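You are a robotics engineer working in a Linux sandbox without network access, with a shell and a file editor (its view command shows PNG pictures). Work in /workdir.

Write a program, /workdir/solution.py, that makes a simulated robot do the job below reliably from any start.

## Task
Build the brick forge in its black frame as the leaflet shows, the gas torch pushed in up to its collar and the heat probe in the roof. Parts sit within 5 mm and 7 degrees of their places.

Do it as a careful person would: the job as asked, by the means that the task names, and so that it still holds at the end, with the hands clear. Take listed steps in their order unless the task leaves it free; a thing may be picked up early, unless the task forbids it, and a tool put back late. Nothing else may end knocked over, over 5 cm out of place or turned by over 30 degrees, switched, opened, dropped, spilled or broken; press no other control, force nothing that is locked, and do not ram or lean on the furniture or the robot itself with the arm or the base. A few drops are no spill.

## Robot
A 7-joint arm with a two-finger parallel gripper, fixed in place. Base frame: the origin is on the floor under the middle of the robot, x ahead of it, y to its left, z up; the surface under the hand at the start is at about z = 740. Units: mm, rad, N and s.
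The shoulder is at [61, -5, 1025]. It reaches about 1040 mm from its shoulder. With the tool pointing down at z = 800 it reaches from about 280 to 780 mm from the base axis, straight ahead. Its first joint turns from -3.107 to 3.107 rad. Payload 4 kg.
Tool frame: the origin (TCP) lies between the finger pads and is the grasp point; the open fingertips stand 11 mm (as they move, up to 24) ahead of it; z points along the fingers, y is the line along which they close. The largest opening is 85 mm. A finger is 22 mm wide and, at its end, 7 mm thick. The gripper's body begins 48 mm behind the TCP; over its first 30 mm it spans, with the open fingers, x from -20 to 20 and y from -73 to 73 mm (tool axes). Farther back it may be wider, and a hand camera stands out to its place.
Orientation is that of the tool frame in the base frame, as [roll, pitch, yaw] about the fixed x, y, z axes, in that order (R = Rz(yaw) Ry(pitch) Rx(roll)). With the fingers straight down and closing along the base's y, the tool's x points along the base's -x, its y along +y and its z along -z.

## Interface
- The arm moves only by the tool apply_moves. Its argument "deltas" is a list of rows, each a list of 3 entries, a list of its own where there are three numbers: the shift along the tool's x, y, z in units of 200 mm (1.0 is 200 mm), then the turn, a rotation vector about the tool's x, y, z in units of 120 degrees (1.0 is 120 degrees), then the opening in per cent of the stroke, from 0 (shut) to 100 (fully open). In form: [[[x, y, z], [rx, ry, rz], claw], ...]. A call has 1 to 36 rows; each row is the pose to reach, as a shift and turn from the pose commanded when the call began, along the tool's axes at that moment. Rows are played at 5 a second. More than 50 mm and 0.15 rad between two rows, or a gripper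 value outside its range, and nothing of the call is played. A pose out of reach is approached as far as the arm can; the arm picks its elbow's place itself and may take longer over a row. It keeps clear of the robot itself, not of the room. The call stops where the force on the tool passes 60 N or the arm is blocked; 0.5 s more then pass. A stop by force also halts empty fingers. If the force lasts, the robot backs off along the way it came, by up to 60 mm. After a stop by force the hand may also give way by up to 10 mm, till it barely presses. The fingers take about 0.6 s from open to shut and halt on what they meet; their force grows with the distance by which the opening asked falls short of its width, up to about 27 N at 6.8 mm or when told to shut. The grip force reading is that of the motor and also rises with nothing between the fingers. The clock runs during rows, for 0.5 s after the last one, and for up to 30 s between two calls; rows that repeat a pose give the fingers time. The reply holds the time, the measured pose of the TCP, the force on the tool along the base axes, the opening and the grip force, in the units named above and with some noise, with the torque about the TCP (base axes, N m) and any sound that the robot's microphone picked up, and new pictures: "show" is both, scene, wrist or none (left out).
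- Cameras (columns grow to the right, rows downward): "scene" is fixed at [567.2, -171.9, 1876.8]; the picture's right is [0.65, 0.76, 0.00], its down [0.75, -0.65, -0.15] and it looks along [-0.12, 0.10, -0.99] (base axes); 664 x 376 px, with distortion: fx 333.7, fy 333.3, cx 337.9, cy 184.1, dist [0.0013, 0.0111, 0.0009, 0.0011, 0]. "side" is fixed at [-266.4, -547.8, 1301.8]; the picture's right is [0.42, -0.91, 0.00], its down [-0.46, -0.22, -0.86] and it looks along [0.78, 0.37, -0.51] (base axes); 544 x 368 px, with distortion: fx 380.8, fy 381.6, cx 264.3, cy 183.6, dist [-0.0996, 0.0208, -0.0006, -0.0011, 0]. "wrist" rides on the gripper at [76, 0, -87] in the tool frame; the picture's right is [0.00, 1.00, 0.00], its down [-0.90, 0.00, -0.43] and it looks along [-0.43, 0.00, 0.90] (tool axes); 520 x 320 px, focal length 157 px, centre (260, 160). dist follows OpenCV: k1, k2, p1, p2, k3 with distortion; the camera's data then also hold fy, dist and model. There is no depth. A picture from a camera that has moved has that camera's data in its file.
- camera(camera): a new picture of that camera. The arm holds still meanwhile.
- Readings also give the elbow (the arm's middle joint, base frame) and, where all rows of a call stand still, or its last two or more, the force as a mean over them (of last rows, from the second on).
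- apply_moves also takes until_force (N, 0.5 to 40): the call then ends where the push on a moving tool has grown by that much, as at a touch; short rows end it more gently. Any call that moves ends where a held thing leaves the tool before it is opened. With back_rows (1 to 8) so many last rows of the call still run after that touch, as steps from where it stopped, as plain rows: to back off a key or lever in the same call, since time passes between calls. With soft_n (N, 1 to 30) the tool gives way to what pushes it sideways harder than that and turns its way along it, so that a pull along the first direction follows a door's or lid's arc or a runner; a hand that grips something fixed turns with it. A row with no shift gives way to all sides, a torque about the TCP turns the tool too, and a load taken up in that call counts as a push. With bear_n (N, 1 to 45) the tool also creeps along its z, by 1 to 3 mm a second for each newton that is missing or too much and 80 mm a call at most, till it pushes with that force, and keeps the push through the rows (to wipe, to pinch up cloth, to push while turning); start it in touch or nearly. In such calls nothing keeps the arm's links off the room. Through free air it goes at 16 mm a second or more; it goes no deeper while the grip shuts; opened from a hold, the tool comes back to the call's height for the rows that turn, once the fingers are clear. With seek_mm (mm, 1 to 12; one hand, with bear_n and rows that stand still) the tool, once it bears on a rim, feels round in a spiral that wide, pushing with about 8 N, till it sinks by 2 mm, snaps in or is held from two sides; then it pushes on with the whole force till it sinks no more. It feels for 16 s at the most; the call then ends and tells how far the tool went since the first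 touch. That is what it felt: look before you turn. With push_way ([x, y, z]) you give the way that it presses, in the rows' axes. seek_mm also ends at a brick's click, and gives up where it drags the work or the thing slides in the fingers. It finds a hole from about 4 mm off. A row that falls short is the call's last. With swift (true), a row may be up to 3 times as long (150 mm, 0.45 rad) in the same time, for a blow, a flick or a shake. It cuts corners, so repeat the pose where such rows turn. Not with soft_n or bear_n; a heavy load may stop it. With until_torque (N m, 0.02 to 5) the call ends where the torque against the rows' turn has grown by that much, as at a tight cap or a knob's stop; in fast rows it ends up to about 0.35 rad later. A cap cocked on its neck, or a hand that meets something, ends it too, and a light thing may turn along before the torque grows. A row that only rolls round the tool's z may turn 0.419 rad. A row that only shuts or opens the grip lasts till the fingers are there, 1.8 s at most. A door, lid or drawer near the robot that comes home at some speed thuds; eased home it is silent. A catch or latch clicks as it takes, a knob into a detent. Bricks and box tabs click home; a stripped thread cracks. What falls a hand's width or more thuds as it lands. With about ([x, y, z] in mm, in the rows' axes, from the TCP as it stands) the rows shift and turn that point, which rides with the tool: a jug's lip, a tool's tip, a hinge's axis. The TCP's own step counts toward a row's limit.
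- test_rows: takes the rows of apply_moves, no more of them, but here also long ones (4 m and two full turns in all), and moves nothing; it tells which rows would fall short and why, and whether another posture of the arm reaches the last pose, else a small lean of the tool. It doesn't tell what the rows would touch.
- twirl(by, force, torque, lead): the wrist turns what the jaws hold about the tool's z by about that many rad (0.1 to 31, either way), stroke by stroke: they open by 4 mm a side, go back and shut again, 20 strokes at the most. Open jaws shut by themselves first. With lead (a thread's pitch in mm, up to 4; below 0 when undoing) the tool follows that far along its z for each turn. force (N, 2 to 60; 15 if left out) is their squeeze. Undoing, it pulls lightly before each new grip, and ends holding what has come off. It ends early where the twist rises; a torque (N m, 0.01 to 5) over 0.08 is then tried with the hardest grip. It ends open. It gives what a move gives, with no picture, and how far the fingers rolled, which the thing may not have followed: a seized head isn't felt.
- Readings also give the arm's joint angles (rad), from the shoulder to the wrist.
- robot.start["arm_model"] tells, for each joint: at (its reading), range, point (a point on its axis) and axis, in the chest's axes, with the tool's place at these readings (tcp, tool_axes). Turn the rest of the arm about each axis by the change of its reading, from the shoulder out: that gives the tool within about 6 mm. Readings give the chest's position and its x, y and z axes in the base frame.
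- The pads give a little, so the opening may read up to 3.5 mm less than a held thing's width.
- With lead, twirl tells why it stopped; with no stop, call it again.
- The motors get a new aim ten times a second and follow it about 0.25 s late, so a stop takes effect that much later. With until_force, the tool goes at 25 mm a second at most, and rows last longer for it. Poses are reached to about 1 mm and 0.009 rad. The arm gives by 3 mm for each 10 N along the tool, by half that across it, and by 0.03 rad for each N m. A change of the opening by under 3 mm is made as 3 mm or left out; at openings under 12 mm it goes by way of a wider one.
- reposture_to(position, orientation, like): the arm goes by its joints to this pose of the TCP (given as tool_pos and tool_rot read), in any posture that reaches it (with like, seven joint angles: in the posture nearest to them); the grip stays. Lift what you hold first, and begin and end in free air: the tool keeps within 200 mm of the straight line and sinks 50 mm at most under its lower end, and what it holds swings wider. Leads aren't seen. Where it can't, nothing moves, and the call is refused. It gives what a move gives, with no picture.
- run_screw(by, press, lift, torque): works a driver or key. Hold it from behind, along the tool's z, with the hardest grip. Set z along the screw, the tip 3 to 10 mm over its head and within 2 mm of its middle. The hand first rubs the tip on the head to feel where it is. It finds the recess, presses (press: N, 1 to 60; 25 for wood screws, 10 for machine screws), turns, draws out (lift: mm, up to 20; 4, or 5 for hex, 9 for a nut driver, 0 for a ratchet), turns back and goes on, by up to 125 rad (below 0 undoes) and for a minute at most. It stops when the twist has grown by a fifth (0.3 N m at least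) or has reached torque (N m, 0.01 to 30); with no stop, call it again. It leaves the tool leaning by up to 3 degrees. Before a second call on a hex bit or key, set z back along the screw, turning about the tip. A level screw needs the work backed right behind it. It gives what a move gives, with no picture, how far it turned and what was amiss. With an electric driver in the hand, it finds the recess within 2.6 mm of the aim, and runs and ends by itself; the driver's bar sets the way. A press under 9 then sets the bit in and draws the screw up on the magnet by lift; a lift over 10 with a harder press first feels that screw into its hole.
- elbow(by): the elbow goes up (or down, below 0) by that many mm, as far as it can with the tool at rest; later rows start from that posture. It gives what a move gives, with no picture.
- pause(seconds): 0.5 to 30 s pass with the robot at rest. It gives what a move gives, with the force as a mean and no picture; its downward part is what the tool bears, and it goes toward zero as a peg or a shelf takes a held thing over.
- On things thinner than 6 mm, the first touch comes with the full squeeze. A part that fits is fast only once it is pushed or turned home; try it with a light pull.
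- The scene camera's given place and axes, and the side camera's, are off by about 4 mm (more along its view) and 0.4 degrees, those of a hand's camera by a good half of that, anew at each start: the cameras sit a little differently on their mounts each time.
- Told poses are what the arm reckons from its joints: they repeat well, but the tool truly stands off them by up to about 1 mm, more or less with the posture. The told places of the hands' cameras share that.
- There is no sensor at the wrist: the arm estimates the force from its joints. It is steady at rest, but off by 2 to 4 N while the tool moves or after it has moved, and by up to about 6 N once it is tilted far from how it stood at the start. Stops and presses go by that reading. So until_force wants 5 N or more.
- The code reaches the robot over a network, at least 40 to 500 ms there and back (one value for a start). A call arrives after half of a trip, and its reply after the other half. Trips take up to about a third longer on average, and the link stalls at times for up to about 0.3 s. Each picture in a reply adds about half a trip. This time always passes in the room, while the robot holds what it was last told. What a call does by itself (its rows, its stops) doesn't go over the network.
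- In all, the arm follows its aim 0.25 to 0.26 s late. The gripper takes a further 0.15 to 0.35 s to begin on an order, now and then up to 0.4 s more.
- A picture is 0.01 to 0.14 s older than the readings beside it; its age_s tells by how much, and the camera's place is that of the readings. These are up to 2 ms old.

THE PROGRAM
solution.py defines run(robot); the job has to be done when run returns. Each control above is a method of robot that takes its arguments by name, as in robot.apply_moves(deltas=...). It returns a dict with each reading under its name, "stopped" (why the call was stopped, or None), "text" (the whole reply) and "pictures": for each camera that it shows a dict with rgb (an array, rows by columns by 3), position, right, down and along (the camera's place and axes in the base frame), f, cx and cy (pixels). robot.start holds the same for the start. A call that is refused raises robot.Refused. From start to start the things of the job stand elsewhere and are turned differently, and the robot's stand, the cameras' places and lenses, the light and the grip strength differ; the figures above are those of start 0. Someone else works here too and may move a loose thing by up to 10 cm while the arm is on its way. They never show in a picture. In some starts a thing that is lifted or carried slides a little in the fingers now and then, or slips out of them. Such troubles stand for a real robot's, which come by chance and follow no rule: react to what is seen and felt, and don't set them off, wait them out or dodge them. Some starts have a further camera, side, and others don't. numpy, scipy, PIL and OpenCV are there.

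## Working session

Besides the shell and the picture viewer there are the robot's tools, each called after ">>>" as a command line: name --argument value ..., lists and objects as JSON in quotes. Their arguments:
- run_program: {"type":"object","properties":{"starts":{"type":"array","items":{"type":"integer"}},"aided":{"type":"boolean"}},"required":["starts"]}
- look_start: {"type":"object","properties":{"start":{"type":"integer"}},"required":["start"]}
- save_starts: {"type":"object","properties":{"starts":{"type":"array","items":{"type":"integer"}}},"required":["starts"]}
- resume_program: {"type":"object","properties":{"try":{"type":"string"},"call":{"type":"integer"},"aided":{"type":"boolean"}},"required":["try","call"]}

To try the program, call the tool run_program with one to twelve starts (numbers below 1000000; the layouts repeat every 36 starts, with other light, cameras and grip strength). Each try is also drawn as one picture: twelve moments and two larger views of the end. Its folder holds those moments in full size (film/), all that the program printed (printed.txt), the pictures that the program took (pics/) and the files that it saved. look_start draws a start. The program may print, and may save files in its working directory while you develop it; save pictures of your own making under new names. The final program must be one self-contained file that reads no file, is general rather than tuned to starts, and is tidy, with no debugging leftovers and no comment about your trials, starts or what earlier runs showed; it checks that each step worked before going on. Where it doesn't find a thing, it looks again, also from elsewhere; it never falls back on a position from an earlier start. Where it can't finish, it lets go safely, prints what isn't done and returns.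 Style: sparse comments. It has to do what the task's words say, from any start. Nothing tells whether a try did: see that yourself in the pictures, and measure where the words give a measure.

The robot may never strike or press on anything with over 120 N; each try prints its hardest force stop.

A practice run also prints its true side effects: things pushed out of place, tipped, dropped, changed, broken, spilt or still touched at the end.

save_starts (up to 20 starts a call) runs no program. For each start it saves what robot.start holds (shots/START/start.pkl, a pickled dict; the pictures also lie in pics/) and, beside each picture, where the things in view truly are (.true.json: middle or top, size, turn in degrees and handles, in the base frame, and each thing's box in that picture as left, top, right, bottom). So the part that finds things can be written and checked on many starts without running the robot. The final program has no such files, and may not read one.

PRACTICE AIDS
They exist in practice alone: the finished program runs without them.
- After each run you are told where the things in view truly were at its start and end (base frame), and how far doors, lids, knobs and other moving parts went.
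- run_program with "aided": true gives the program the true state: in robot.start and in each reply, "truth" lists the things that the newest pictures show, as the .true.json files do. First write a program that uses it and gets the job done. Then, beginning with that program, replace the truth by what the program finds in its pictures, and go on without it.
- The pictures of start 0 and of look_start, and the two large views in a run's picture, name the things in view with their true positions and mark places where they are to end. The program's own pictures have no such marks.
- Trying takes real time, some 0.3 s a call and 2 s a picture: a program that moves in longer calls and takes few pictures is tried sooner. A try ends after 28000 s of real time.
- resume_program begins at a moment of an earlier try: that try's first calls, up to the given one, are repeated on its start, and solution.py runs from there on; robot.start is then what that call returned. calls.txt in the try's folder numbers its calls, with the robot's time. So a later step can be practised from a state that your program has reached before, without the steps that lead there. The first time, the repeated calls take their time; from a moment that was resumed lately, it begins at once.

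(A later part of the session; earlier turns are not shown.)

```bash
cd /workdir; cat src/a_geom.py src/b_models.py src/f_arm.py src/d_kin.py
```

```text
"""Builds the brick forge: hearth, walls, back, roof, torch, probe, doors. Units: mm, rad, N."""
import collections
import functools
import itertools

import cv2
import numpy as np
from scipy import ndimage
from scipy.spatial.transform import Rotation

TABLE = 740.0
EX, EY, EZ = np.eye(3)


class Trouble(Exception):
    """A step did not go as planned."""


# ---------------------------------------------------------------- geometry

def unit(v):
    v = np.asarray(v, float)
    return v / np.maximum(np.linalg.norm(v, axis=-1, keepdims=True), 1e-9)


def rot(v):
    return cv2.Rodrigues(np.asarray(v, float))[0]


def rotvec(R):
    return Rotation.from_matrix(R).as_rotvec()


def pose(t=(0, 0, 0), R=None):
    T = np.eye(4)
    T[:3, 3] = t
    if R is not None:
        T[:3, :3] = R
    return T


def flat(x, y, yaw, z=0.0):
    return pose((x, y, TABLE + z), rot(EZ * yaw))


def inv(T):
    return pose(-T[:3, :3].T @ T[:3, 3], T[:3, :3].T)


def apply(T, P):
    return np.asarray(P, float) @ T[:3, :3].T + T[:3, 3]


def shifted(T, d):
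    return pose(T[:3, 3] + d, T[:3, :3])


def turned(T, w, about=None):
    about = T[:3, 3] if about is None else about
    R = rot(w)
    return pose(about + R @ (T[:3, 3] - about), R @ T[:3, :3])


def facing(t, z, x):
    """The pose at t whose z axis is z and whose x axis is as near to x as can be."""
    z = unit(z)
    x = unit(x - z * np.dot(x, z))
    return pose(t, np.column_stack([x, np.cross(z, x), z]))


def heading(angle):
    return np.array([np.cos(angle), np.sin(angle), 0.0])


def azimuth(v):
    return np.arctan2(v[1], v[0])


def apart(A, B):
    return np.linalg.norm(A[:3, 3] - B[:3, 3]), np.linalg.norm(rotvec(A[:3, :3].T @ B[:3, :3]))


def between(A, B, step=35.0, turn=0.12):
    far, angle = apart(A, B)
    n = max(1, int(np.ceil(max(far / step, angle / turn))))
    w = rotvec(B[:3, :3] @ A[:3, :3].T)
    return [shifted(turned(A, w * f), (B[:3, 3] - A[:3, 3]) * f) for f in np.arange(1, n + 1) / n]


def through(A, poses, step=35.0):
    return [T for a, b in zip([A, *poses], poses) for T in between(a, b, step)]


class Boxes:
    """A set of oriented boxes: centres, half sizes and axes."""

    def __init__(self, c, h, R=None):
        self.c = np.asarray(c, float).reshape(-1, 3)
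        self.h = np.asarray(h, float).reshape(-1, 3)
        self.R = np.tile(np.eye(3), (len(self.c), 1, 1)) if R is None else np.asarray(R, float).reshape(-1, 3, 3)

    @staticmethod
    def spans(rows):
        s = np.asarray(rows, float).reshape(-1, 3, 2)
        return Boxes(s.mean(2), np.abs(s[..., 1] - s[..., 0]) / 2)

    @staticmethod
    def join(sets):
        sets = list(sets) + [Boxes([], [])]
        return Boxes(*(np.concatenate([getattr(s, k) for s in sets]) for k in "chR"))

    def at(self, T):
        return Boxes(apply(T, self.c), self.h, T[:3, :3] @ self.R)

    def along(self, poses):
        return Boxes.join(self.at(T) for T in poses)

    def grown(self, d):
        return Boxes(self.c, np.maximum(self.h + d, 0.01), self.R)

    def pick(self, keep):
        return Boxes(self.c[keep], self.h[keep], self.R[keep])

    def corners(self):
        signs = np.array(list(itertools.product((-1, 1), repeat=3)))
        return self.c[:, None] + (signs * self.h[:, None]) @ self.R.transpose(0, 2, 1)

    def distance(self, P):
        local = (np.asarray(P, float).reshape(-1, 3) - self.c[:, None]) @ self.R
        return np.linalg.norm(np.maximum(np.abs(local) - self.h[:, None], 0), axis=2).min(0, initial=1e9)

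    def entry(self, eye, P):
        """How far along the way from the eye to each point, as a share of it, the first box begins."""
        o = (eye - self.c[:, None]) @ self.R
        d = (P - eye) @ self.R
        d = np.where(np.abs(d) < 1e-9, 1e-9, d)
        a, b = (-self.h[:, None] - o) / d, (self.h[:, None] - o) / d
        enter, leave = np.minimum(a, b).max(2), np.maximum(a, b).min(2)
        return np.where((enter < leave) & (leave > 0), enter, np.inf).min(0, initial=np.inf)

    def hide(self, eye, P):
        return self.entry(eye, P) < 1

    def gap(self, other, enough=25.0):
        """A lower bound of the distance to the other set, by separating axes; below 0 they overlap."""
        d = other.c[None] - self.c[:, None]
        reach = np.einsum("nij,nj->ni", np.abs(self.R), self.h)[:, None] \
            + np.einsum("nij,nj->ni", np.abs(other.R), other.h)[None]
        i, j = np.nonzero((np.abs(d) - reach).max(2) < enough)
        if not len(i):
            return enough
        A, B = self.R[i].transpose(0, 2, 1), other.R[j].transpose(0, 2, 1)
        cross = np.cross(A[:, :, None], B[:, None]).reshape(-1, 9, 3)
        size = np.linalg.norm(cross, axis=2, keepdims=True)
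        axes = np.concatenate([A, B, np.where(size > 1e-3, cross / np.maximum(size, 1e-3), A[:, :1])], 1)
        span = np.abs(axes @ self.R[i]) @ self.h[i][..., None] + np.abs(axes @ other.R[j]) @ other.h[j][..., None]
        return min(enough, (np.abs(axes @ d[i, j][..., None]) - span).max(1).min())


def box_edges(boxes, step=4.0):
    """Points along the convex edges of a union of boxes, with their direction and the normals of both faces."""
    rows = []
    for c, h, R in zip(boxes.c, boxes.h, boxes.R):
        for k in range(3):
            i, j = (k + 1) % 3, (k + 2) % 3
            n = int(2 * (h[k] - 1.5) / step)
            for si, sj, s in itertools.product((-1, 1), (-1, 1), (np.arange(n + 1) - n / 2) * step):
                if h[k] >= 3:
                    p = c + R[:, k] * s + si * h[i] * R[:, i] + sj * h[j] * R[:, j]
                    rows.append([p, R[:, k], si * R[:, i], sj * R[:, j]])
    P, D, N1, N2 = np.array(rows).transpose(1, 0, 2)
    convex = (boxes.distance(P + 0.6 * N1 - 0.3 * N2) > 0) & (boxes.distance(P + 0.6 * N2 - 0.3 * N1) > 0)
    return P[convex], D[convex], N1[convex], N2[convex]


# ---------------------------------------------------------------- shapes

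class Shape:
    """A rigid shape made of boxes, or one turned about its x axis and given as (x, radius) pairs."""

    def __init__(self, name, boxes=None, profile=None, colour=None, marks=(), rests=(), outline_only=False):
        self.name, self.colour, self.marks, self.rests, self.outline_only = name, colour, marks, rests, outline_only
        self.profile = None if profile is None else np.array(profile, float)
        self.is_round = profile is not None
        self.chamfer = 1.5 if rests else 0.0
        if profile is None:
            self.boxes = boxes
            self.edges = box_edges(boxes)
            return
        spans = []
        for (a, ra), (b, rb) in zip(profile, profile[1:]):
            cuts = np.linspace(0, 1, 2 + int(abs(rb - ra) // 4))
            for f, g in zip(cuts, cuts[1:]) if b > a else ():
                r = max(ra + f * (rb - ra), ra + g * (rb - ra))
                spans.append((a + f * (b - a), a + g * (b - a), -r, r, -r, r))
        square = Boxes.spans(spans)
        slim = Boxes(square.c, square.h * [1, 0.97, 0.5])
        self.boxes = Boxes.join(slim.at(pose(R=rot(EX * k * np.pi / 4))) for k in range(4))

    def inside(self, P):
        x, r = self.profile.T
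        return np.hypot(P[..., 1], P[..., 2]) < np.interp(P[..., 0], x + 1e-6 * np.arange(len(x)), r, 0, 0) - 0.25

    def end_on(self, eye):
        """Whether the eye looks along a long shape, so that its end hides the rest."""
        if self.is_round:
            return unit(eye - EX * self.profile[0, 0] * 0.8)[0] < -0.92
        half = self.boxes.h[0]
        return half.max() > 50 and np.delete(np.abs(eye) - half, half.argmax()).max() < 20

    def hides(self, eye, P):
        if not self.is_round:
            return self.boxes.grown(-0.15).hide(eye, P)
        steps = np.r_[0.7:10:0.7, 10:90:2.0]
        return self.inside(P[:, None] + unit(eye - P)[:, None] * steps[:, None]).any(1)

    def contour(self, eye, up):
        """The edge points that an eye, given in the shape's axes, sees; their directions and outward normals."""
        if not self.is_round:
            P, D, N1, N2 = self.edges
            a, b = ((unit(eye - P) * N).sum(1) for N in (N1, N2))
            keep = (np.maximum(a, b) > 0.05) & ((a * b < 0) | (not self.outline_only))
            # A chamfer shows its outer rim in the outline, and its shaded rim between two faces.
            share = np.where(a * b < 0, np.abs(a) > np.abs(b), 0.5 + (N1 - N2) @ up / 2).clip(0, 1)[:, None]
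            cut, N = self.chamfer * (share * N1 + (1 - share) * N2), N1 + N2
        else:
            P, D, N = self.round_contour(eye)
            keep, cut = np.ones(len(P), bool), 0
        keep[keep] = ~self.hides(eye, P[keep])
        P, D, N = (P - cut)[keep], D[keep], N[keep]
        across = unit(np.cross(D, eye - P))
        N = across * np.sign((across * N).sum(1, keepdims=True))
        if self.outline_only:
            keep = ~self.boxes.hide(eye, eye + 3 * (P + 2.0 * N - eye))
            P, D, N = P[keep], D[keep], N[keep]
        return P, D, N

    def round_contour(self, eye):
        rows = []
        off, bearing = max(np.hypot(eye[1], eye[2]), 1e-6), np.arctan2(eye[2], eye[1])
        for (a, ra), (b, rb) in zip(self.profile, self.profile[1:]):
            if b - a >= 4:
                slope, n = (rb - ra) / (b - a), int((b - a) // 3)
                for x in a + (np.arange(n) + 0.5) * (b - a) / n:
                    r = ra + slope * (x - a)
                    c = (r + slope * (eye[0] - x)) / off
                    for phi in (bearing + np.arccos(c), bearing - np.arccos(c)) if abs(c) < 1 else ():
                        out = np.array([0, np.cos(phi), np.sin(phi)])
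                        rows.append([EX * x + r * out, unit(EX + slope * out), out - slope * EX])
        for before, (x, r), after in zip(self.profile, self.profile[1:], self.profile[2:]):
            u, v = unit((x, r) - before), unit(after - (x, r))
            if u[0] * v[1] - u[1] * v[0] < -0.3:
                for phi in np.linspace(0, 2 * np.pi, max(8, int(2 * r)), endpoint=False):
                    out = np.array([0, np.cos(phi), np.sin(phi)])
                    p, n1, n2 = EX * x + r * out, u[0] * out - u[1] * EX, v[0] * out - v[1] * EX
                    if np.dot(eye - p, n1) * np.dot(eye - p, n2) < 0:
                        rows.append([p, np.cross(EX, out), n1 + n2])
        return np.array(rows).reshape(-1, 3, 3).transpose(1, 0, 2)


def brick(name, size, colour):
    half = np.array(size) / 2
    turns = [rot(w * np.pi / 2) for w in (0 * EX, EX, EY, 2 * EX, -EX, -EY)]
    return Shape(name, Boxes([0, 0, 0], half), colour=colour, rests=[pose(EZ * (np.abs(R[2]) @ half), R) for R in turns])


def mirrored(rows):
    return [r for x0, x1, y0, y1, z0, z1 in rows for r in ((x0, x1, y0, y1, z0, z1), (x0, x1, -y1, -y0, z0, z1))]


EYE = (76, 0, -87)


def fingertip(opening):
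    """How far the fingertips stand ahead of the TCP."""
    return np.sqrt(57.3 ** 2 - (opening / 2 - 5.5) ** 2) - 32.9


@functools.lru_cache(maxsize=None)
def hand(opening, camera=True):
    """The gripper, its camera and the wrist in the tool frame."""
    h, tip = opening / 2, fingertip(opening)
    root, joint = np.array([0, 13.2, -77.5]), np.array([0, h + 7.5, tip - 44.5])
    crank = np.array([0, 30.6, -83.5]) + rot(EX * (0.7 - np.arcsin((h - 5.5) / 57.3))) @ [0, 31.5, -3.75]
    heel = joint + [0, 18, -6.5]
    links = [(root, joint, 19.5, 6), (crank, heel, 13.5, 5.5), (heel, joint + [0, 0, 8], 13.5, 5.5),
             (crank, np.array([0, 30.6, -83.5]), 12, 7)]
    side = Boxes.join([Boxes((a + b) / 2, [wide, thick, np.linalg.norm(b - a) / 2 + 0.7 * thick],
                             facing(a, b - a, EX)[:3, :3]) for a, b, wide, thick in links]
                      + [Boxes.spans([(-11, 11, h, h + 7.5, tip - 20, tip), (-11, 11, h, h + 9, tip - 38, tip - 20)])])
    body = [(-37, 37, -20, 20, -90, -65.5), (-35, 35, -40, 40, -105, -72)]
    if camera:
        body += [(-38, 38, -44, 44, -150, -88), (36, 98, -23, 23, -125, -76), (-47, 47, -47, 47, -330, -145),
                 (30, 85, -48, 48, -205, -145)]
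    return Boxes.join([side, side.at(pose(R=rot(EZ * np.pi))), Boxes.spans(body)])


class Thing:
    def __init__(self, shape, T):
        self.shape, self.T, self.name = shape, T, shape.name
        self.hole = np.zeros(2)

    @property
    def boxes(self):
        return self.shape.boxes.at(self.T)

    @property
    def at(self):
        return self.T[:3, 3]


# The frame's axes: x toward its back, y away from the torch rest, origin on the table under the chamber's middle.
FLOOR, LEDGE, RIM, POST = 14.0, 19.5, 27.0, 110.0
CRADLED = 36.0
FRAME = Shape("frame", Boxes.spans(mirrored([
    (-117, 80, 61.5, 64.5, 0, RIM), (-77, 77, 28.3, 62, 0, LEDGE), (-115, -79, 16.5, 19.5, 0, 23.5),
    (63.5, 80, 61.5, 64.5, 0, POST), (77, 80, 49, 64.5, 0, POST),
    (-80, -63.5, 61.5, 64.5, 0, POST), (-80, -77, 49, 64.5, 0, POST)]) + [
    (-117, 80, -64.5, 64.5, 0, FLOOR), (77, 80, -64.5, 64.5, 0, 50), (-80, -77, -64.5, 64.5, 0, 23.5),
    (-117, -114, -64.5, 64.5, 0, RIM), (-20, 20, -185, 90, 0, 4.5), (-18, 18, -152, -144, 0, 47),
    (-18, -11.3, -152, -144, 0, 63), (11.3, 18, -152, -144, 0, 63)]), colour="iron", outline_only=True)
HOLDER = Shape("probe stand", Boxes.spans([(-18, 18, -18, 18, 0, 70), (-12, 12, -40, 40, 0, 3)]), colour="wood")
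CRADLE = Shape("torch stand", Boxes.spans(mirrored([
    (-17, 17, 36, 44, 0, 25), (-17, -12, 36, 44, 0, 44), (12, 17, 36, 44, 0, 44)]) + [(-17, 17, -44, 44, 0, 6)]),
    colour="wood")
LEAFLET = Shape("leaflet", Boxes([0, 0, 151], [1, 210, 151]).at(pose(R=rot(EY * 0.506))), outline_only=True)

HEARTH = brick("hearth slab", (152, 55, 22), "slate")
WALL = brick("wall brick", (152, 32, 76), "sand")
BACK = brick("back brick", (32, 54, 59.5), "sand")
ROOF = brick("roof brick", (48, 121, 32), "sand")
CROWN = brick("drilled roof brick", (52, 121, 52), "pink")
DOOR = brick("door brick", (32, 40, 82), "red")
# Both point along +x. Marks: a colour, where along the axis and how far beside it, and its weight.
TORCH = Shape("gas torch", profile=[
    (-90, 0), (-90, 4.8), (-75, 4.8), (-75, 7.5), (-68.5, 7.5), (-68.5, 20.5), (-61.2, 20.5), (-42, 10.5), (54, 10.5),
    (54, 16.6), (59.5, 16.6), (59.5, 12.5), (89, 12.5), (90, 11.5), (90, 0)], marks=[
    ("steel", (66, 75, 84), 0, 0.45), ("iron", range(-64, 50, 8), 0, 0.4), ("brass", (-85, -78), 0, 0.25),
    ("iron", range(-35, 50, 12), 22, -0.2)], rests=[pose(EZ * 18.7, rot(EY * 0.029))])
PROBE = Shape("heat probe", profile=[
    (-44.5, 0), (-44.5, 12), (-42, 14), (-26.5, 14), (-26.5, 9), (-19.5, 9), (-19.5, 5), (39.8, 5), (44.5, 1.5),
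    (44.5, 0)], marks=[("yellow", (-39, -31), 0, 0.5), ("steel", range(-12, 40, 7), 0, 0.5)],
    rests=[pose(EZ * 10.4, rot(EY * 0.135))])
PARTS = {WALL: 2, CROWN: 1, ROOF: 2, HEARTH: 1, DOOR: 2, BACK: 1, PROBE: 1, TORCH: 1}


# ---------------------------------------------------------------- moving

class Arm:
    def __init__(self, robot):
        self.robot, self.state = robot, robot.start
        self.kin = Kinematics(robot.start)
        self.aim = self.T
        self.jaws = 85.0
        self.camera = Camera()
        self.lens = inv(self.T) @ View(robot.start["pictures"]["wrist"], self.camera).told

    @property
    def T(self):
        return pose(self.state["tool_pos"], Rotation.from_euler("xyz", self.state["tool_rot"]).as_matrix())

    @property
    def opening(self):
        return float(np.clip(self.state["opening"], 0, 85))

    @property
    def in_posture(self):
        q = self.kin.joints(self.T)
        return q is not None and np.abs(q - self.state["joint angles"]).max() < 0.6

    def play(self, poses, jaws=None, **options):
        """Plays the poses as rows; tells whether the arm got to the last one."""
        self.jaws = self.jaws if jaws is None else float(np.clip(jaws, 0, 85))
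        for i in range(0, len(poses), 36):
            steps = [inv(self.aim) @ T for T in poses[i:i + 36]]
            rows = [[(D[:3, 3] / 200).tolist(), (rotvec(D[:3, :3]) / np.radians(120)).tolist(), self.jaws / 0.85]
                    for D in steps]
            self.state = self.robot.apply_moves(deltas=rows, **options)
            self.aim = poses[i:i + 36][-1]
            far, angle = apart(self.aim, self.T)
            if self.state["stopped"] or far > 10 or angle > 0.06:
                self.aim = self.T
                return False
        return True

    def cruise(self, poses, jaws=None):
        """Plays a long way in stretches, and raises the elbow again wherever it has swung out to the side."""
        for stretch in np.array_split(poses, -(-len(poses) // 12)):
            if not self.play(list(stretch), jaws):
                return False
            q, elbow = self.kin.joints(self.T), self.state["elbow"] - self.kin.shoulder
            if q is not None and abs(elbow @ heading(q[0] + np.pi / 2)) > 70:
                self.state = self.robot.elbow(by=max(0, self.kin.upper * np.cos(q[1]) - elbow[2]) + 15)
        return True

    def follow(self, poses, jaws=None, **options):
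        return self.play(through(self.aim, poses), jaws, **options)

    def grip(self, jaws):
        self.play([self.aim], jaws)

    def aimed(self, eye, z, x):
        """The tool's pose with the axes z and x that puts the camera at eye."""
        T = facing(eye, z, x)
        return shifted(T, -T[:3, :3] @ self.lens[:3, 3])

    def look(self):
        return View(self.robot.camera(camera="wrist")["pictures"]["wrist"], self.camera, self.T, self.opening)

    def reposture(self, T):
        angles = Rotation.from_matrix(T[:3, :3]).as_euler("xyz")
        self.state = self.robot.reposture_to(position=T[:3, 3].tolist(), orientation=angles.tolist(),
                                             like=self.kin.joints(T).tolist())
        self.aim = T if apart(T, self.T)[0] < 4 else self.T


# ---------------------------------------------------------------- the arm's reach

class Kinematics:
    """The arm with its elbow up, in the upright plane through shoulder and wrist."""

    def __init__(self, start):
        model = start["arm_model"]
        points = np.array(model["point"]) + start["chest position"]
        self.shoulder = np.r_[points[0, :2], points[1, 2]]
        self.upper = np.linalg.norm(points[3] - points[1])
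        self.fore = np.linalg.norm(points[5] - points[3])
        self.tool = np.linalg.norm(np.array(model["tcp"]) - model["point"][5])
        self.limits = np.array(model["range"])

    def joints(self, T):
        z = T[:3, 2]
        w = T[:3, 3] - self.tool * z - self.shoulder
        far = np.linalg.norm(w)
        c = (far ** 2 - self.upper ** 2 - self.fore ** 2) / (2 * self.upper * self.fore)
        if abs(c) > 1 or np.hypot(w[0], w[1]) < 150:
            return None
        q1, q4 = azimuth(w), np.arccos(c)
        q2 = np.arccos(w[2] / far) - np.arctan2(self.fore * np.sin(q4), self.upper + self.fore * c)
        left, fore = heading(q1 + np.pi / 2), np.sin(q2 + q4) * heading(q1) + np.cos(q2 + q4) * EZ
        hinge = unit(np.cross(fore, z))
        q5 = np.arctan2(-np.dot(np.cross(left, hinge), fore), np.dot(left, hinge))
        x = np.cross(z, hinge)
        q7 = np.arctan2(-np.dot(np.cross(x, T[:3, 0]), z), np.dot(x, T[:3, 0]))
        return np.array([q1, q2, 0, q4, q5, np.arccos(np.clip(np.dot(fore, z), -1, 1)), q7])

    def pose(self, q):
        out, left = heading(q[0]), heading(q[0] + np.pi / 2)
        upper, fore = (np.sin(a) * out + np.cos(a) * EZ for a in (q[1], q[1] + q[3]))
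        hinge = rot(-fore * q[4]) @ left
        z = rot(hinge * q[5]) @ fore
        x = rot(-z * q[6]) @ np.cross(z, hinge)
        return facing(self.shoulder + self.upper * upper + self.fore * fore + self.tool * z, z, x)

    def ease(self, T):
        """How far, in rad, the pose keeps from joint limits and from stretched postures; below 0 it is out of reach."""
        q = self.joints(T)
        if q is None:
            return -1.0
        return min((q - self.limits[:, 0]).min() - 0.1, (self.limits[:, 1] - q).min() - 0.1,
                   q[3] - 0.25, q[5] - 0.2, 2.2 - abs(q[4]))

    def within(self, T):
        """The pose, drawn toward the shoulder as far as the arm's length demands."""
        w = T[:3, 3] - self.tool * T[:3, 2] - self.shoulder
        allowed = np.sqrt(max(((self.upper + self.fore) * 0.989) ** 2 - w[2] ** 2, 0))
        return shifted(T, -heading(azimuth(w)) * max(0, np.hypot(w[0], w[1]) - allowed))

    def sweep(self, A, B):
        """Rows from A to B along which the joints turn evenly."""
        qa, qb = self.joints(A), self.joints(B)
        if qa is None or qb is None or (apart(A, B)[0] < 90 and apart(A, B)[1] < 0.4):
            return between(A, B)
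        shares = np.linspace(0, 1, 41)
        fine = [self.pose(qa + (qb - qa) * f) for f in shares]
        s = np.cumsum([0] + [max(np.divide(apart(a, b), (44, 0.13))) for a, b in zip(fine, fine[1:])])
        n = int(np.ceil(s[-1]))
        return [self.pose(qa + (qb - qa) * f) for f in np.interp(np.arange(1, n + 1) / n * s[-1], s, shares)]
```

```bash
cd /workdir; cat src/c_vision.py; cat tools/dev.py tools/lg.py tools/ed.py tools/brief.sh tools/show.sh tools/multi.py
```

```text
# ---------------------------------------------------------------- pictures

# Colours in full light and in shade against the table's: log brightness, log red/blue, log green.
PALETTE = {
    "table": ((0.12, 0.0, 0.0), (-0.6, -0.02, 0.0), 0.05),
    "sand": ((0.5, 0.42, 0.04), (-0.55, 0.28, 0.012), 0.04),
    "pink": ((0.45, 0.51, -0.014), (-0.5, 0.36, -0.028), 0.04),
    "red": ((0.1, 0.86, -0.03), (-0.65, 0.52, -0.045), 0.08),
    "slate": ((0.03, 0.21, 0.0), (-0.65, 0.17, -0.01), 0.035),
    "iron": ((-0.3, 0.27, -0.015), (-1.1, 0.2, -0.01), 0.06),
    "wood": ((0.15, 0.72, 0.04), (-0.6, 0.52, 0.01), 0.06),
    "steel": ((0.9, 0.23, 0.0), (0.17, 0.22, 0.0), 0.05),
    "brass": ((0.1, 0.8, 0.09), (-0.35, 0.55, 0.05), 0.11),
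    "yellow": ((0.25, 1.15, 0.3), (-0.5, 0.7, 0.17), 0.16)}


class Camera:
    """What the pictures of one camera share: the correction of its place, in its own axes, and the table's colour."""

    def __init__(self):
        self.mount, self.table = np.zeros(6), np.zeros(3)

    def learn_table(self, views, P):
        """The table is the bluest thing about the points P."""
        tones = np.concatenate([t[ok] for t, ok in (v.sample(v.tone, P) for v in views)])
        self.table = np.median(tones[tones[:, 1] <= np.percentile(tones[:, 1], 12)], 0)
        for _ in range(3):
            self.table = np.median(tones[np.linalg.norm((tones - self.table) * [0.25, 1, 1], axis=1) < 0.12], 0)


class View:
    def __init__(self, picture, camera, tool=None, opening=85.0):
        self.rgb = picture["rgb"].astype(np.float32)
        self.told = pose(picture["position"], np.column_stack([picture[k] for k in ("right", "down", "along")]))
        self.focal = np.array([picture["f"], picture.get("fy") or picture["f"]])
        self.centre = np.array([picture["cx"], picture["cy"]]) - 0.5
        self.dist = picture.get("dist")
        self.camera, self.tool, self.maps = camera, tool, {}
        self.blind = Boxes([], []) if tool is None else hand(round(opening), False).grown(1.0).at(tool)
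        log = np.log(cv2.GaussianBlur(self.rgb, (0, 0), 0.6) + 2)
        self.tone = np.dstack([log.mean(2), log[..., 0] - log[..., 2], log[..., 1] - (log[..., 0] + log[..., 2]) / 2])
        self.open = self.uncovered(self.blind, np.ones(self.rgb.shape[:2], np.uint8))

    @property
    def T(self):
        return self.told @ pose(self.camera.mount[:3], rot(self.camera.mount[3:]))

    def uncovered(self, boxes, mask):
        mask = mask.copy()
        for corners in boxes.corners():
            if (apply(inv(self.T), corners)[:, 2] > 0).any():
                uv = np.clip(self.project(corners)[0], -5000, 5000)
                cv2.fillConvexPoly(mask, cv2.convexHull(np.int32(uv + 0.5)), 0)
        return mask

    def depths(self, boxes):
        """For each pixel the distance to the nearest of the boxes."""
        depth, eye = np.full(self.open.shape, 1e4, np.float32), self.T[:3, 3]
        for k in range(len(boxes.c)):
            v, u = np.nonzero(self.uncovered(boxes.pick([k]), self.open) < self.open)
            rays = unit(np.column_stack([(np.column_stack([u, v]) - self.centre) / self.focal, np.ones(len(u))]))
            depth[v, u] = np.minimum(depth[v, u], boxes.pick([k]).entry(eye, apply(self.T, rays)))
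        return depth

    def like(self, colour, lit=False):
        """For each pixel, from 0 to 1, how well it matches the colour; with lit, as on a face turned up."""
        if (colour, lit) not in self.maps:
            light, shade, tolerance = PALETTE[colour]
            scale = np.float32([0.09, tolerance, 0.3 * tolerance + 0.002])
            d = (self.tone - np.float32(self.camera.table + light)) / scale
            way = np.float32(np.subtract(shade, light)) / scale
            d -= np.clip(d @ way / (way @ way), 0, 0.2 if lit else 1)[..., None] * way
            self.maps[colour, lit] = 1 / (1 + ((d * d).sum(2) / 6) ** 3)
        return self.maps[colour, lit]

    def project(self, P):
        """Pixels of the points, and which of them fall in the picture."""
        c = apply(inv(self.T), P)
        xy = c[..., :2] / np.maximum(c[..., 2:], 1.0)
        r2 = (xy ** 2).sum(-1, keepdims=True)
        if self.dist is not None:
            k1, k2, p1, p2, k3 = self.dist
            x, y = xy[..., :1], xy[..., 1:]
            xy = xy * (1 + r2 * (k1 + r2 * (k2 + r2 * k3))) + np.concatenate(
                [2 * p1 * x * y + p2 * (r2 + 2 * x * x), p1 * (r2 + 2 * y * y) + 2 * p2 * x * y], -1)
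        uv = xy * self.focal + self.centre
        within = (uv > 2).all(-1) & (uv < np.array(self.rgb.shape[1::-1]) - 3).all(-1)
        return uv, within & (c[..., 2] > 20) & (r2[..., 0] < 4)

    def sample(self, image, P, mask=None):
        """The image's values where the points fall, and which of them the hand or the mask leaves in sight."""
        uv, within = self.project(P)
        u, v = np.moveaxis(np.where(within[..., None], uv + 0.5, 0).astype(int), -1, 0)
        return image[v, u], within & ((self.open if mask is None else mask)[v, u] > 0)

    def seen(self, thing, others):
        """The thing's edge points in sight, with their directions and outward normals, in the base frame."""
        eye = self.T[:3, 3]
        P, D, N = thing.shape.contour(apply(inv(thing.T), eye), thing.T[2, :3])
        P, D, N = apply(thing.T, P), D @ thing.T[:3, :3].T, N @ thing.T[:3, :3].T
        keep = self.project(P)[1]
        keep[keep] = ~self.blind.hide(eye, P[keep])
        keep[keep] = ~others.hide(eye, P[keep])
        return P[keep], D[keep], N[keep]

    def edges_near(self, P, D, N, reach):
        """For each point the picture's best edge within reach pixels: offset, contrast and pixel normal."""
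        uv = self.project(P)[0]
        along = unit(self.project(P + D)[0] - uv)
        across = along[:, ::-1] * [1, -1]
        across *= np.sign(((self.project(P + 0.5 * N)[0] - uv) * across).sum(1, keepdims=True))
        s = np.arange(-reach - 1, reach + 1.01, 0.5)
        line = 0
        for a in (-1.2, 0, 1.2):
            q = (uv[:, None] + across[:, None] * s[:, None] + a * along[:, None]).astype(np.float32)
            line = line + cv2.remap(self.rgb, q[..., 0], q[..., 1], cv2.INTER_CUBIC, borderMode=cv2.BORDER_REPLICATE)
        step, level = line[:, 2:] - line[:, :-2], line.mean((1, 2))[:, None] + 30
        grey = step.mean(2, keepdims=True)
        g = np.sqrt(grey[..., 0] ** 2 + 3 * ((step - grey) ** 2).sum(2)) / level
        s = s[1:-1]
        peak = np.pad((g[:, 1:-1] >= g[:, :-2]) & (g[:, 1:-1] > g[:, 2:]), ((0, 0), (1, 1)))
        j = np.clip((peak * np.sqrt(g) * np.exp(-0.6 * (s / reach) ** 2)).argmax(1), 1, len(s) - 2)
        i = np.arange(len(j))
        a, b, c = g[i, j - 1], g[i, j], g[i, j + 1]
        offset = s[j] + 0.5 * np.clip((a - c) / (2 * (a - 2 * b + c) - 1e-9), -1, 1)
        return offset, b * peak[i, j], across

    def on_edges(self, P, D, N):
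        """How many of the points lie on an edge of the picture."""
        if not len(P):
            return 0
        offset, contrast, _ = self.edges_near(P, D, N, 2.5)
        return ((np.abs(offset) < 1) & (contrast > 0.035)).sum()

    def misfit(self, thing, others, about, reach):
        """The edge points' offsets in pixels, their weights, and how they change with the thing and the camera."""
        P, D, N = self.seen(thing, others)
        if len(P) < 4:
            return np.zeros((0, 12)), np.zeros(0), np.zeros(0)
        offset, contrast, across = self.edges_near(P, D, N, reach)
        uv = self.project(P)[0]
        g = np.column_stack([((self.project(P + 0.1 * e)[0] - uv) * across).sum(1) * 10 for e in np.eye(3)])
        eye, R = self.T[:3, 3], self.T[:3, :3]
        J = np.hstack([g, np.cross(P - about, g), -g @ R, -np.cross(P - eye, g) @ R])
        return J, np.clip(contrast / 0.08 - 0.25, 0, 1) / (1 + (offset / (0.3 * reach)) ** 2), offset


def spread(shift, turn, axes=np.eye(3), lever=(0, 0, 0)):
    """The stiffness that ties a fit to its first guess, from the spreads expected along and about the axes.

    The lever leads from the thing's middle to the point whose shift is meant."""
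    A = np.kron(np.eye(2), axes.T)
    A[:3, 3:] = axes.T @ np.cross(np.eye(3), lever).T
    return A.T @ np.diag(np.r_[np.broadcast_to(shift, 3), np.broadcast_to(turn, 3)] ** -2.0) @ A


STANDING = spread((30, 30, 0.02), (1e-4, 1e-4, 0.5))
FREE = spread(15.0, 0.2)
MOUNT = spread(2.5, 0.005)


def fit(groups, ties, views, scene=(), reaches=(5, 3, 2, 1.5, 1.5), calibrate=False):
    """Moves things or rigid lists of them, and with calibrate the camera, till their edges lie on those seen."""
    groups = [g if isinstance(g, list) else [g] for g in groups]
    everything = list(dict.fromkeys(itertools.chain(scene, *groups)))
    first = [g[0].T for g in groups]
    mount, n = views[0].camera.mount, 6 * len(groups)
    for reach in reaches:
        H, b = np.zeros((n + 6, n + 6)), np.zeros(n + 6)
        for k, group in enumerate(groups):
            own = slice(6 * k, 6 * k + 6)
            index = np.r_[own, n:n + 6]
            for thing in group:
                others = Boxes.join(o.boxes for o in everything if o is not thing).grown(-0.3)
                for view in views:
                    J, w, offset = view.misfit(thing, others, group[0].at, reach)
                    H[np.ix_(index, index)] += (J.T * w) @ J
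                    b[index] += (J.T * w) @ offset
            H[own, own] += ties[k]
            b[own] -= ties[k] @ np.r_[group[0].at - first[k][:3, 3], rotvec(group[0].T[:3, :3] @ first[k][:3, :3].T)]
        if calibrate:
            H[n:, n:] += MOUNT
            b[n:] -= MOUNT @ mount
            x = np.linalg.solve(H, b)
            mount += x[n:]
        else:
            x = np.linalg.solve(H[:n, :n], b[:n])
        for group, d in zip(groups, x.reshape(-1, 6)):
            about = group[0].at
            for thing in group:
                thing.T = shifted(turned(thing.T, d[3:], about), d[:3])


def edge_count(thing, views, scene):
    """How many of the thing's edge points lie on an edge in the pictures, and how many are in sight."""
    others = Boxes.join(o.boxes for o in scene if o is not thing).grown(-0.3)
    seen = [view.seen(thing, others) for view in views]
    return sum(view.on_edges(*points) for view, points in zip(views, seen)), sum(len(points[0]) for points in seen)


def support(thing, views, scene):
    good, total = edge_count(thing, views, scene)
    return good / max(total + 5, 30)


# ---- dev logging
import pickle, time, traceback
ELBOW=False; _LOG=[]; _LINES=[]; _t0=time.time(); _job=[None]; _truth=[None]; _w=[0]
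def _say(*a):
    _LINES.append(' '.join(str(x) for x in a))
    open('dev.txt','w').write('\n'.join(_LINES)+'\n')
def _r(v,n=1): return str(np.round(np.asarray(v,float),n).tolist()).replace(' ','')
def _wrap(cls,name,after=None,before=None):
    f=getattr(cls,name)
    def g(self,*a,**k):
        c=before(self,*a,**k) if before else None
        r=f(self,*a,**k)
        if after: after(self,r,c,*a,**k)
        return r
    setattr(cls,name,g)
def _look(self):
    r=self.robot.camera(camera='wrist'); p=r['pictures']['wrist']; _truth[0]=r.get('truth')
    v=View(p,self.camera,self.T,self.opening); v.index=len(_LOG)
    _LOG.append(dict(p,tool=self.T,opening=self.opening,truth=r.get('truth'),notes=[]))
    return v
Arm.look=_look
def _note(view,tag):
    j=_job[0]; w=j.world
    _LOG[view.index]['notes'].append(dict(tag=tag,mount=j.arm.camera.mount.copy(),table=j.arm.camera.table.copy(),things=[(t.name,t.T.copy(),t.shape.boxes.h[0]) for t in w.things],held=j.held and w.things.index(j.held),G=j.G,width=j.width,board=(w.table,w.half)))
def _vs(thing):
    tr=_truth[0]
    if isinstance(tr,dict): tr=tr.get('things')
    if not tr: return ''
    c=[t for t in tr if thing.name in t['name']]
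    if not c: return ''
    t=min(c,key=lambda t:np.linalg.norm(thing.at-t['centre']))
    return 'vs truth '+_r(thing.at-t['centre'])+f" tilt {t.get('tilt')}"
def _play(self,r,c,poses,jaws=None,**o):
    s=self.state; D=inv(poses[-1])@self.T
    q=self.kin.joints(self.T); dq=0 if q is None else np.abs(q-s['joint angles']).max()
    lat=0 if q is None else (s['elbow']-self.kin.shoulder)@heading(q[0]+np.pi/2)
    if ELBOW and len(poses)>3: _say(f"   t{s['time_s']:.0f} rows {len(poses)} lat {lat:.0f} dq {dq:.2f} off {_r(self.T[:3,3]-poses[-1][:3,3])}")
    if s['stopped'] or not r or (jaws==0 and _job[0].held is None and abs(s['opening']-_w[0])>1.5) or abs(np.array(s['ft_force'])).max()>6: _say(f"   t{s['time_s']:.0f} play {len(poses)} jaws {self.jaws:.0f}/{s['opening']:.1f} {list(o.values()) or ''} off {_r(self.T[:3,3]-poses[-1][:3,3])} {_r(1000*rotvec(D[:3,:3]),0)} F {_r(s['ft_force'],0)}",(s['stopped'] or '')[:60],[l for l in s['text'].split('\n') if 'sound' in l.lower() or 'heard' in l.lower()] or '')
_wrap(Arm,'play',_play)
def _held(self,r,c,view,*a):
    D=inv(c)@self.G; _note(view,'held'); t=self.held
    _say(f'  #{view.index} held {t.name} shift {_r(D[:3,3])} turn {_r(1000*rotvec(D[:3,:3]),0)} support {support(t,[view],self.world.things):.2f}',_vs(t),'in frame',_r(apply(inv(self.world.frame.T),t.at)))
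_wrap(Job,'see_held',_held,lambda self,view,*a:(_note(view,'pre-held'),self.G.copy())[1])
_wrap(Job,'see_forge',lambda self,r,c,view:(_note(view,'forge'),_say(f'  #{view.index} forge {_r((inv(c)@self.world.frame.T)[:3,3],2)} {1000*rotvec((inv(c)@self.world.frame.T)[:3,:3])[2]:.1f}')),lambda self,view:self.world.frame.T.copy())
_wrap(Job,'confirm',lambda self,r,c,t,view:(_note(view,'confirm'),_say(f'  #{view.index} confirm {t.name} {_r(t.at)} moved {_r(t.at-c[:3,3])} support {support(t,[view],self.world.things):.2f} colour {agreement(t,[view],self.world.things):.2f}',_vs(t))),lambda self,t,view:(_note(view,'pre-confirm'),t.T.copy())[1])
def _stays(thing,views,scene,f=stays):
    r=f(thing,views,scene)
    if not r: _say('  NOT STAYING',thing.name,_r(thing.at,0),f'{support(thing,views,scene):.2f} {agreement(thing,views,scene):.2f}')
    return r
stays=_stays
_wrap(Finder,'anywhere',lambda self,r,c,shape:_say('  ANYWHERE',shape.name,*[(_r(t.at,0),_r(t.T[2,:3],2),round(support(t,self.views,self.known),2),_vs(t)) for t in r]))
_wrap(Job,'check_placed',lambda self,r,c,views:([_note(v,'placed') for v in views],_say('PLACED',*[f'{support(t,views,self.world.things):.2f}' for t in self.world.placed.values()])))
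def _stock(self,r,c,views):
    for v in views: _note(v,'stock')
    _say('STOCK',r,len(self.world.loose),[t.name[:5] for t in self.world.fixed],'holes',*[_r([t.hole[0]/max(t.hole[1],.01),t.hole[1]],2) for t in self.world.loose if t.shape is WALL],'crown',*[_r([hole_signs(t,a,6,views,self.world.things) for a in (0,2)],2) for t in self.world.loose if t.shape is CROWN])
_wrap(Job,'take_stock',_stock)
_wrap(Job,'take',None,lambda self,t,g,s:_w.__setitem__(0,g.width))
_wrap(Job,'measure_frame',lambda self,r,c,views:([_note(v,'frame') for v in r],_say('FRAME',_r(self.world.frame.at),_r(np.degrees(azimuth(self.world.frame.T[:3,0])),2),'moved',_r(self.world.frame.at-c),'mount',_r(self.arm.camera.mount*[1,1,1,1000,1000,1000]))),lambda self,views:self.world.frame.at.copy())
_wrap(Job,'carry_out',None,lambda self,m:_say('PUSH',m.thing.name,_r(m.down[-1][:3,3]),_r(m.end[:3,3]),_r(m.end[:3,2],2)) if isinstance(m,Push) else _say(f"MOVE {m[0].name} -> {m[2].name if m[2] else 'aside'} cost {m[1].cost:.1f} width {m[1].width} open {m[1].opening} G {_r(m[1].G[:3,3],0)} z {_r(m[1].T[:3,2],2)} real {time.time()-_t0:.0f}"))
def _err(self,r,c,world,thing):
    if np.abs(r).max()>40: return
    if _job[0].held is None: _note(type('V',(),dict(index=len(_LOG)-1)),'accept')
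    _say(f'  #{len(_LOG)-1} ERROR {self.name} mean {_r(r.mean(0))} max {_r(np.abs(r).max(0))}',_vs(thing))
_wrap(Step,'error',_err)
_init=Trouble.__init__
def _tr(self,*a): _say('TROUBLE',*a); Exception.__init__(self,*a)
Trouble.__init__=_tr
def _setup(self,r,c,robot):
    _job[0]=self; f=robot.elbow
    def elbow(by):
        a=self.arm.T; r=f(by=by); self.arm.state=r; q=self.kin.joints(self.arm.T)
        if ELBOW: _say(f"   t{r['time_s']:.0f} ELBOW by {by:.0f} lat {(r['elbow']-self.kin.shoulder)@heading(q[0]+np.pi/2):.0f} moved {_r(self.arm.T[:3,3]-a[:3,3])}",r['stopped'] or '',r['text'][:100].replace('\n',' '))
        return r
    robot.elbow=elbow
_wrap(Job,'__init__',_setup)
_run=run
def run(robot):
    try: _run(robot)
    except Exception: _say(traceback.format_exc()); raise
    finally:
        _say(f'END real {time.time()-_t0:.0f}')
        pickle.dump(_LOG,open('log.pkl','wb'))
        w=_job[0].world
        if w is not None: pickle.dump(w.frame.T,open('frame.pkl','wb'))
from sv import *
ALL={s.name:s for s in (FRAME,HOLDER,CRADLE,LEAFLET,HEARTH,WALL,BACK,ROOF,CROWN,DOOR,TORCH,PROBE)}
def rundir(r): return (glob.glob(f'/workdir/runs/{r}') or sorted(glob.glob(f'/workdir/runs/{r}*')))[-1] if not str(r).startswith('/') else r
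def load(r): return pickle.load(open(rundir(r)+'/log.pkl','rb'))
def state(L,i,tag=-1):
    p=L[i]; notes=p['notes']
    k=i
    while not notes and k>0: k-=1; notes=L[k]['notes']
    n=notes[tag] if isinstance(tag,int) else [x for x in notes if x['tag']==tag][-1]
    cam=Camera(); cam.mount[:]=n['mount']; cam.table=n['table']
    v=View(p,cam,p['tool'],p['opening'])
    things=[Thing(ALL.get(a) or Shape('clutter',Boxes([0,0,h[2]],h)),T.copy()) for a,T,h in n['things']]
    return v,things,n
def sheet(r,idx,z=1.5,cols=2,out='/tmp/s.png',over=True,box=None):
    L=load(r); ims=[]
    for i in idx:
        tag=-1
        if isinstance(i,tuple): i,tag=i
        v,things,n=state(L,i,tag)
        im=overlay(v,[t for t in things if t.name!='clutter'] if over else [],z); im=np.uint8(255*(im/255)**0.8)
        if box: im=im[int(box[1]*z):int(box[3]*z),int(box[0]*z):int(box[2]*z)].copy()
        cv2.putText(im,f'{i} {n["tag"]}',(4,16),0,0.55,(0,255,0),1); ims.append(im)
    while len(ims)%cols: ims.append(0*ims[0])
    save(out,np.vstack([np.hstack(ims[k:k+cols]) for k in range(0,len(ims),cols)]))
if __name__=='__main__':
    sheet(sys.argv[1],eval(sys.argv[2]),*map(eval,sys.argv[3:]))
def world_of(L,i,tag=-1):
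    v,things,n=state(L,i,tag)
    st=pickle.load(open(sorted(glob.glob('/workdir/shots/*/start.pkl'))[0],'rb'))
    w=World(Kinematics(st),*n['board']); w.frame=things[0]
    for t in things[1:]:
        s=next((s for s in STEPS if s.shape is t.shape and s not in w.placed and s.seated(w,t,1.5)),None)
        if s and things.index(t)!=n['held']: w.placed[s]=t
        else: (w.loose if t.shape in PARTS else w.fixed).append(t)
    return w,v,(things[n['held']] if n['held'] else None),n
import re,os
os.chdir('/workdir')
def sub(path, old, new, count=1):
    s=open(path).read()
    assert old in s, (path, old[:70])
    open(path,'w').write(s.replace(old,new,count))
def method(path,name,new):
    s=open(path).read()
    m=re.search(r'    def %s\(self.*?(?=\n    def |\n    @|\n    # ---|\n\n\S|\Z)'%name,s,re.S)
    assert m,name
    open(path,'w').write(s[:m.start()]+new.strip('\n')+'\n'+s[m.end():])
def function(path,name,new):
    s=open(path).read()
    m=re.search(r'^def %s\(.*?(?=\n\n\S|\Z)'%name,s,re.S|re.M)
    assert m,name
    open(path,'w').write(s[:m.start()]+new.strip('\n')+'\n'+s[m.end():])
A,B,C,D,E,F,G,H=('src/'+x for x in ('a_geom.py','b_models.py','c_vision.py','d_kin.py','e_detect.py','f_arm.py','g_plan.py','h_job.py'))
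#!/bin/sh
./show.sh $1 | grep -v " forge \| ERROR \| held .*shift\| confirm \|^STOCK True" | sed 's/stopped in row \([0-9]*\): the force on the tool changed.*/TOUCH\1/; s/stopped in row \([0-9]*\): the held thing left the tool; the commande/LEFT\1/; s/ cost / c/; s/ width / w/; s/ open / o/; s/ real / @/; s/ brick//g' | cut -c1-140
#!/bin/sh
d=/workdir/runs/$1; [ -d $d ] || d=$(ls -d /workdir/runs/$1* | tail -1)
cut -c1-190 $d/dev.txt | sed 's/support/s/; s/vs truth/tr/; s/ in frame / f/; s/\.0\([],]\)/\1/g'
from lg import *
def multi(items,z=2,cols=3,box=None,over=True):
    ims=[]
    for r,i,*tag in items:
        L=load(r); v,things,n=state(L,i,tag[0] if tag else -1)
        im=overlay(v,[t for t in things if t.name!='clutter'] if over else [],z); im=np.uint8(255*(im/255)**0.8)
        if box: im=im[int(box[1]*z):int(box[3]*z),int(box[0]*z):int(box[2]*z)].copy()
        cv2.putText(im,f'{r} {i} {n["tag"]}',(4,16),0,0.5,(0,255,0),1); ims.append(im)
    while len(ims)%cols: ims.append(0*ims[0])
    save('/tmp/s.png',np.vstack([np.hstack(ims[k:k+cols]) for k in range(0,len(ims),cols)]))
```

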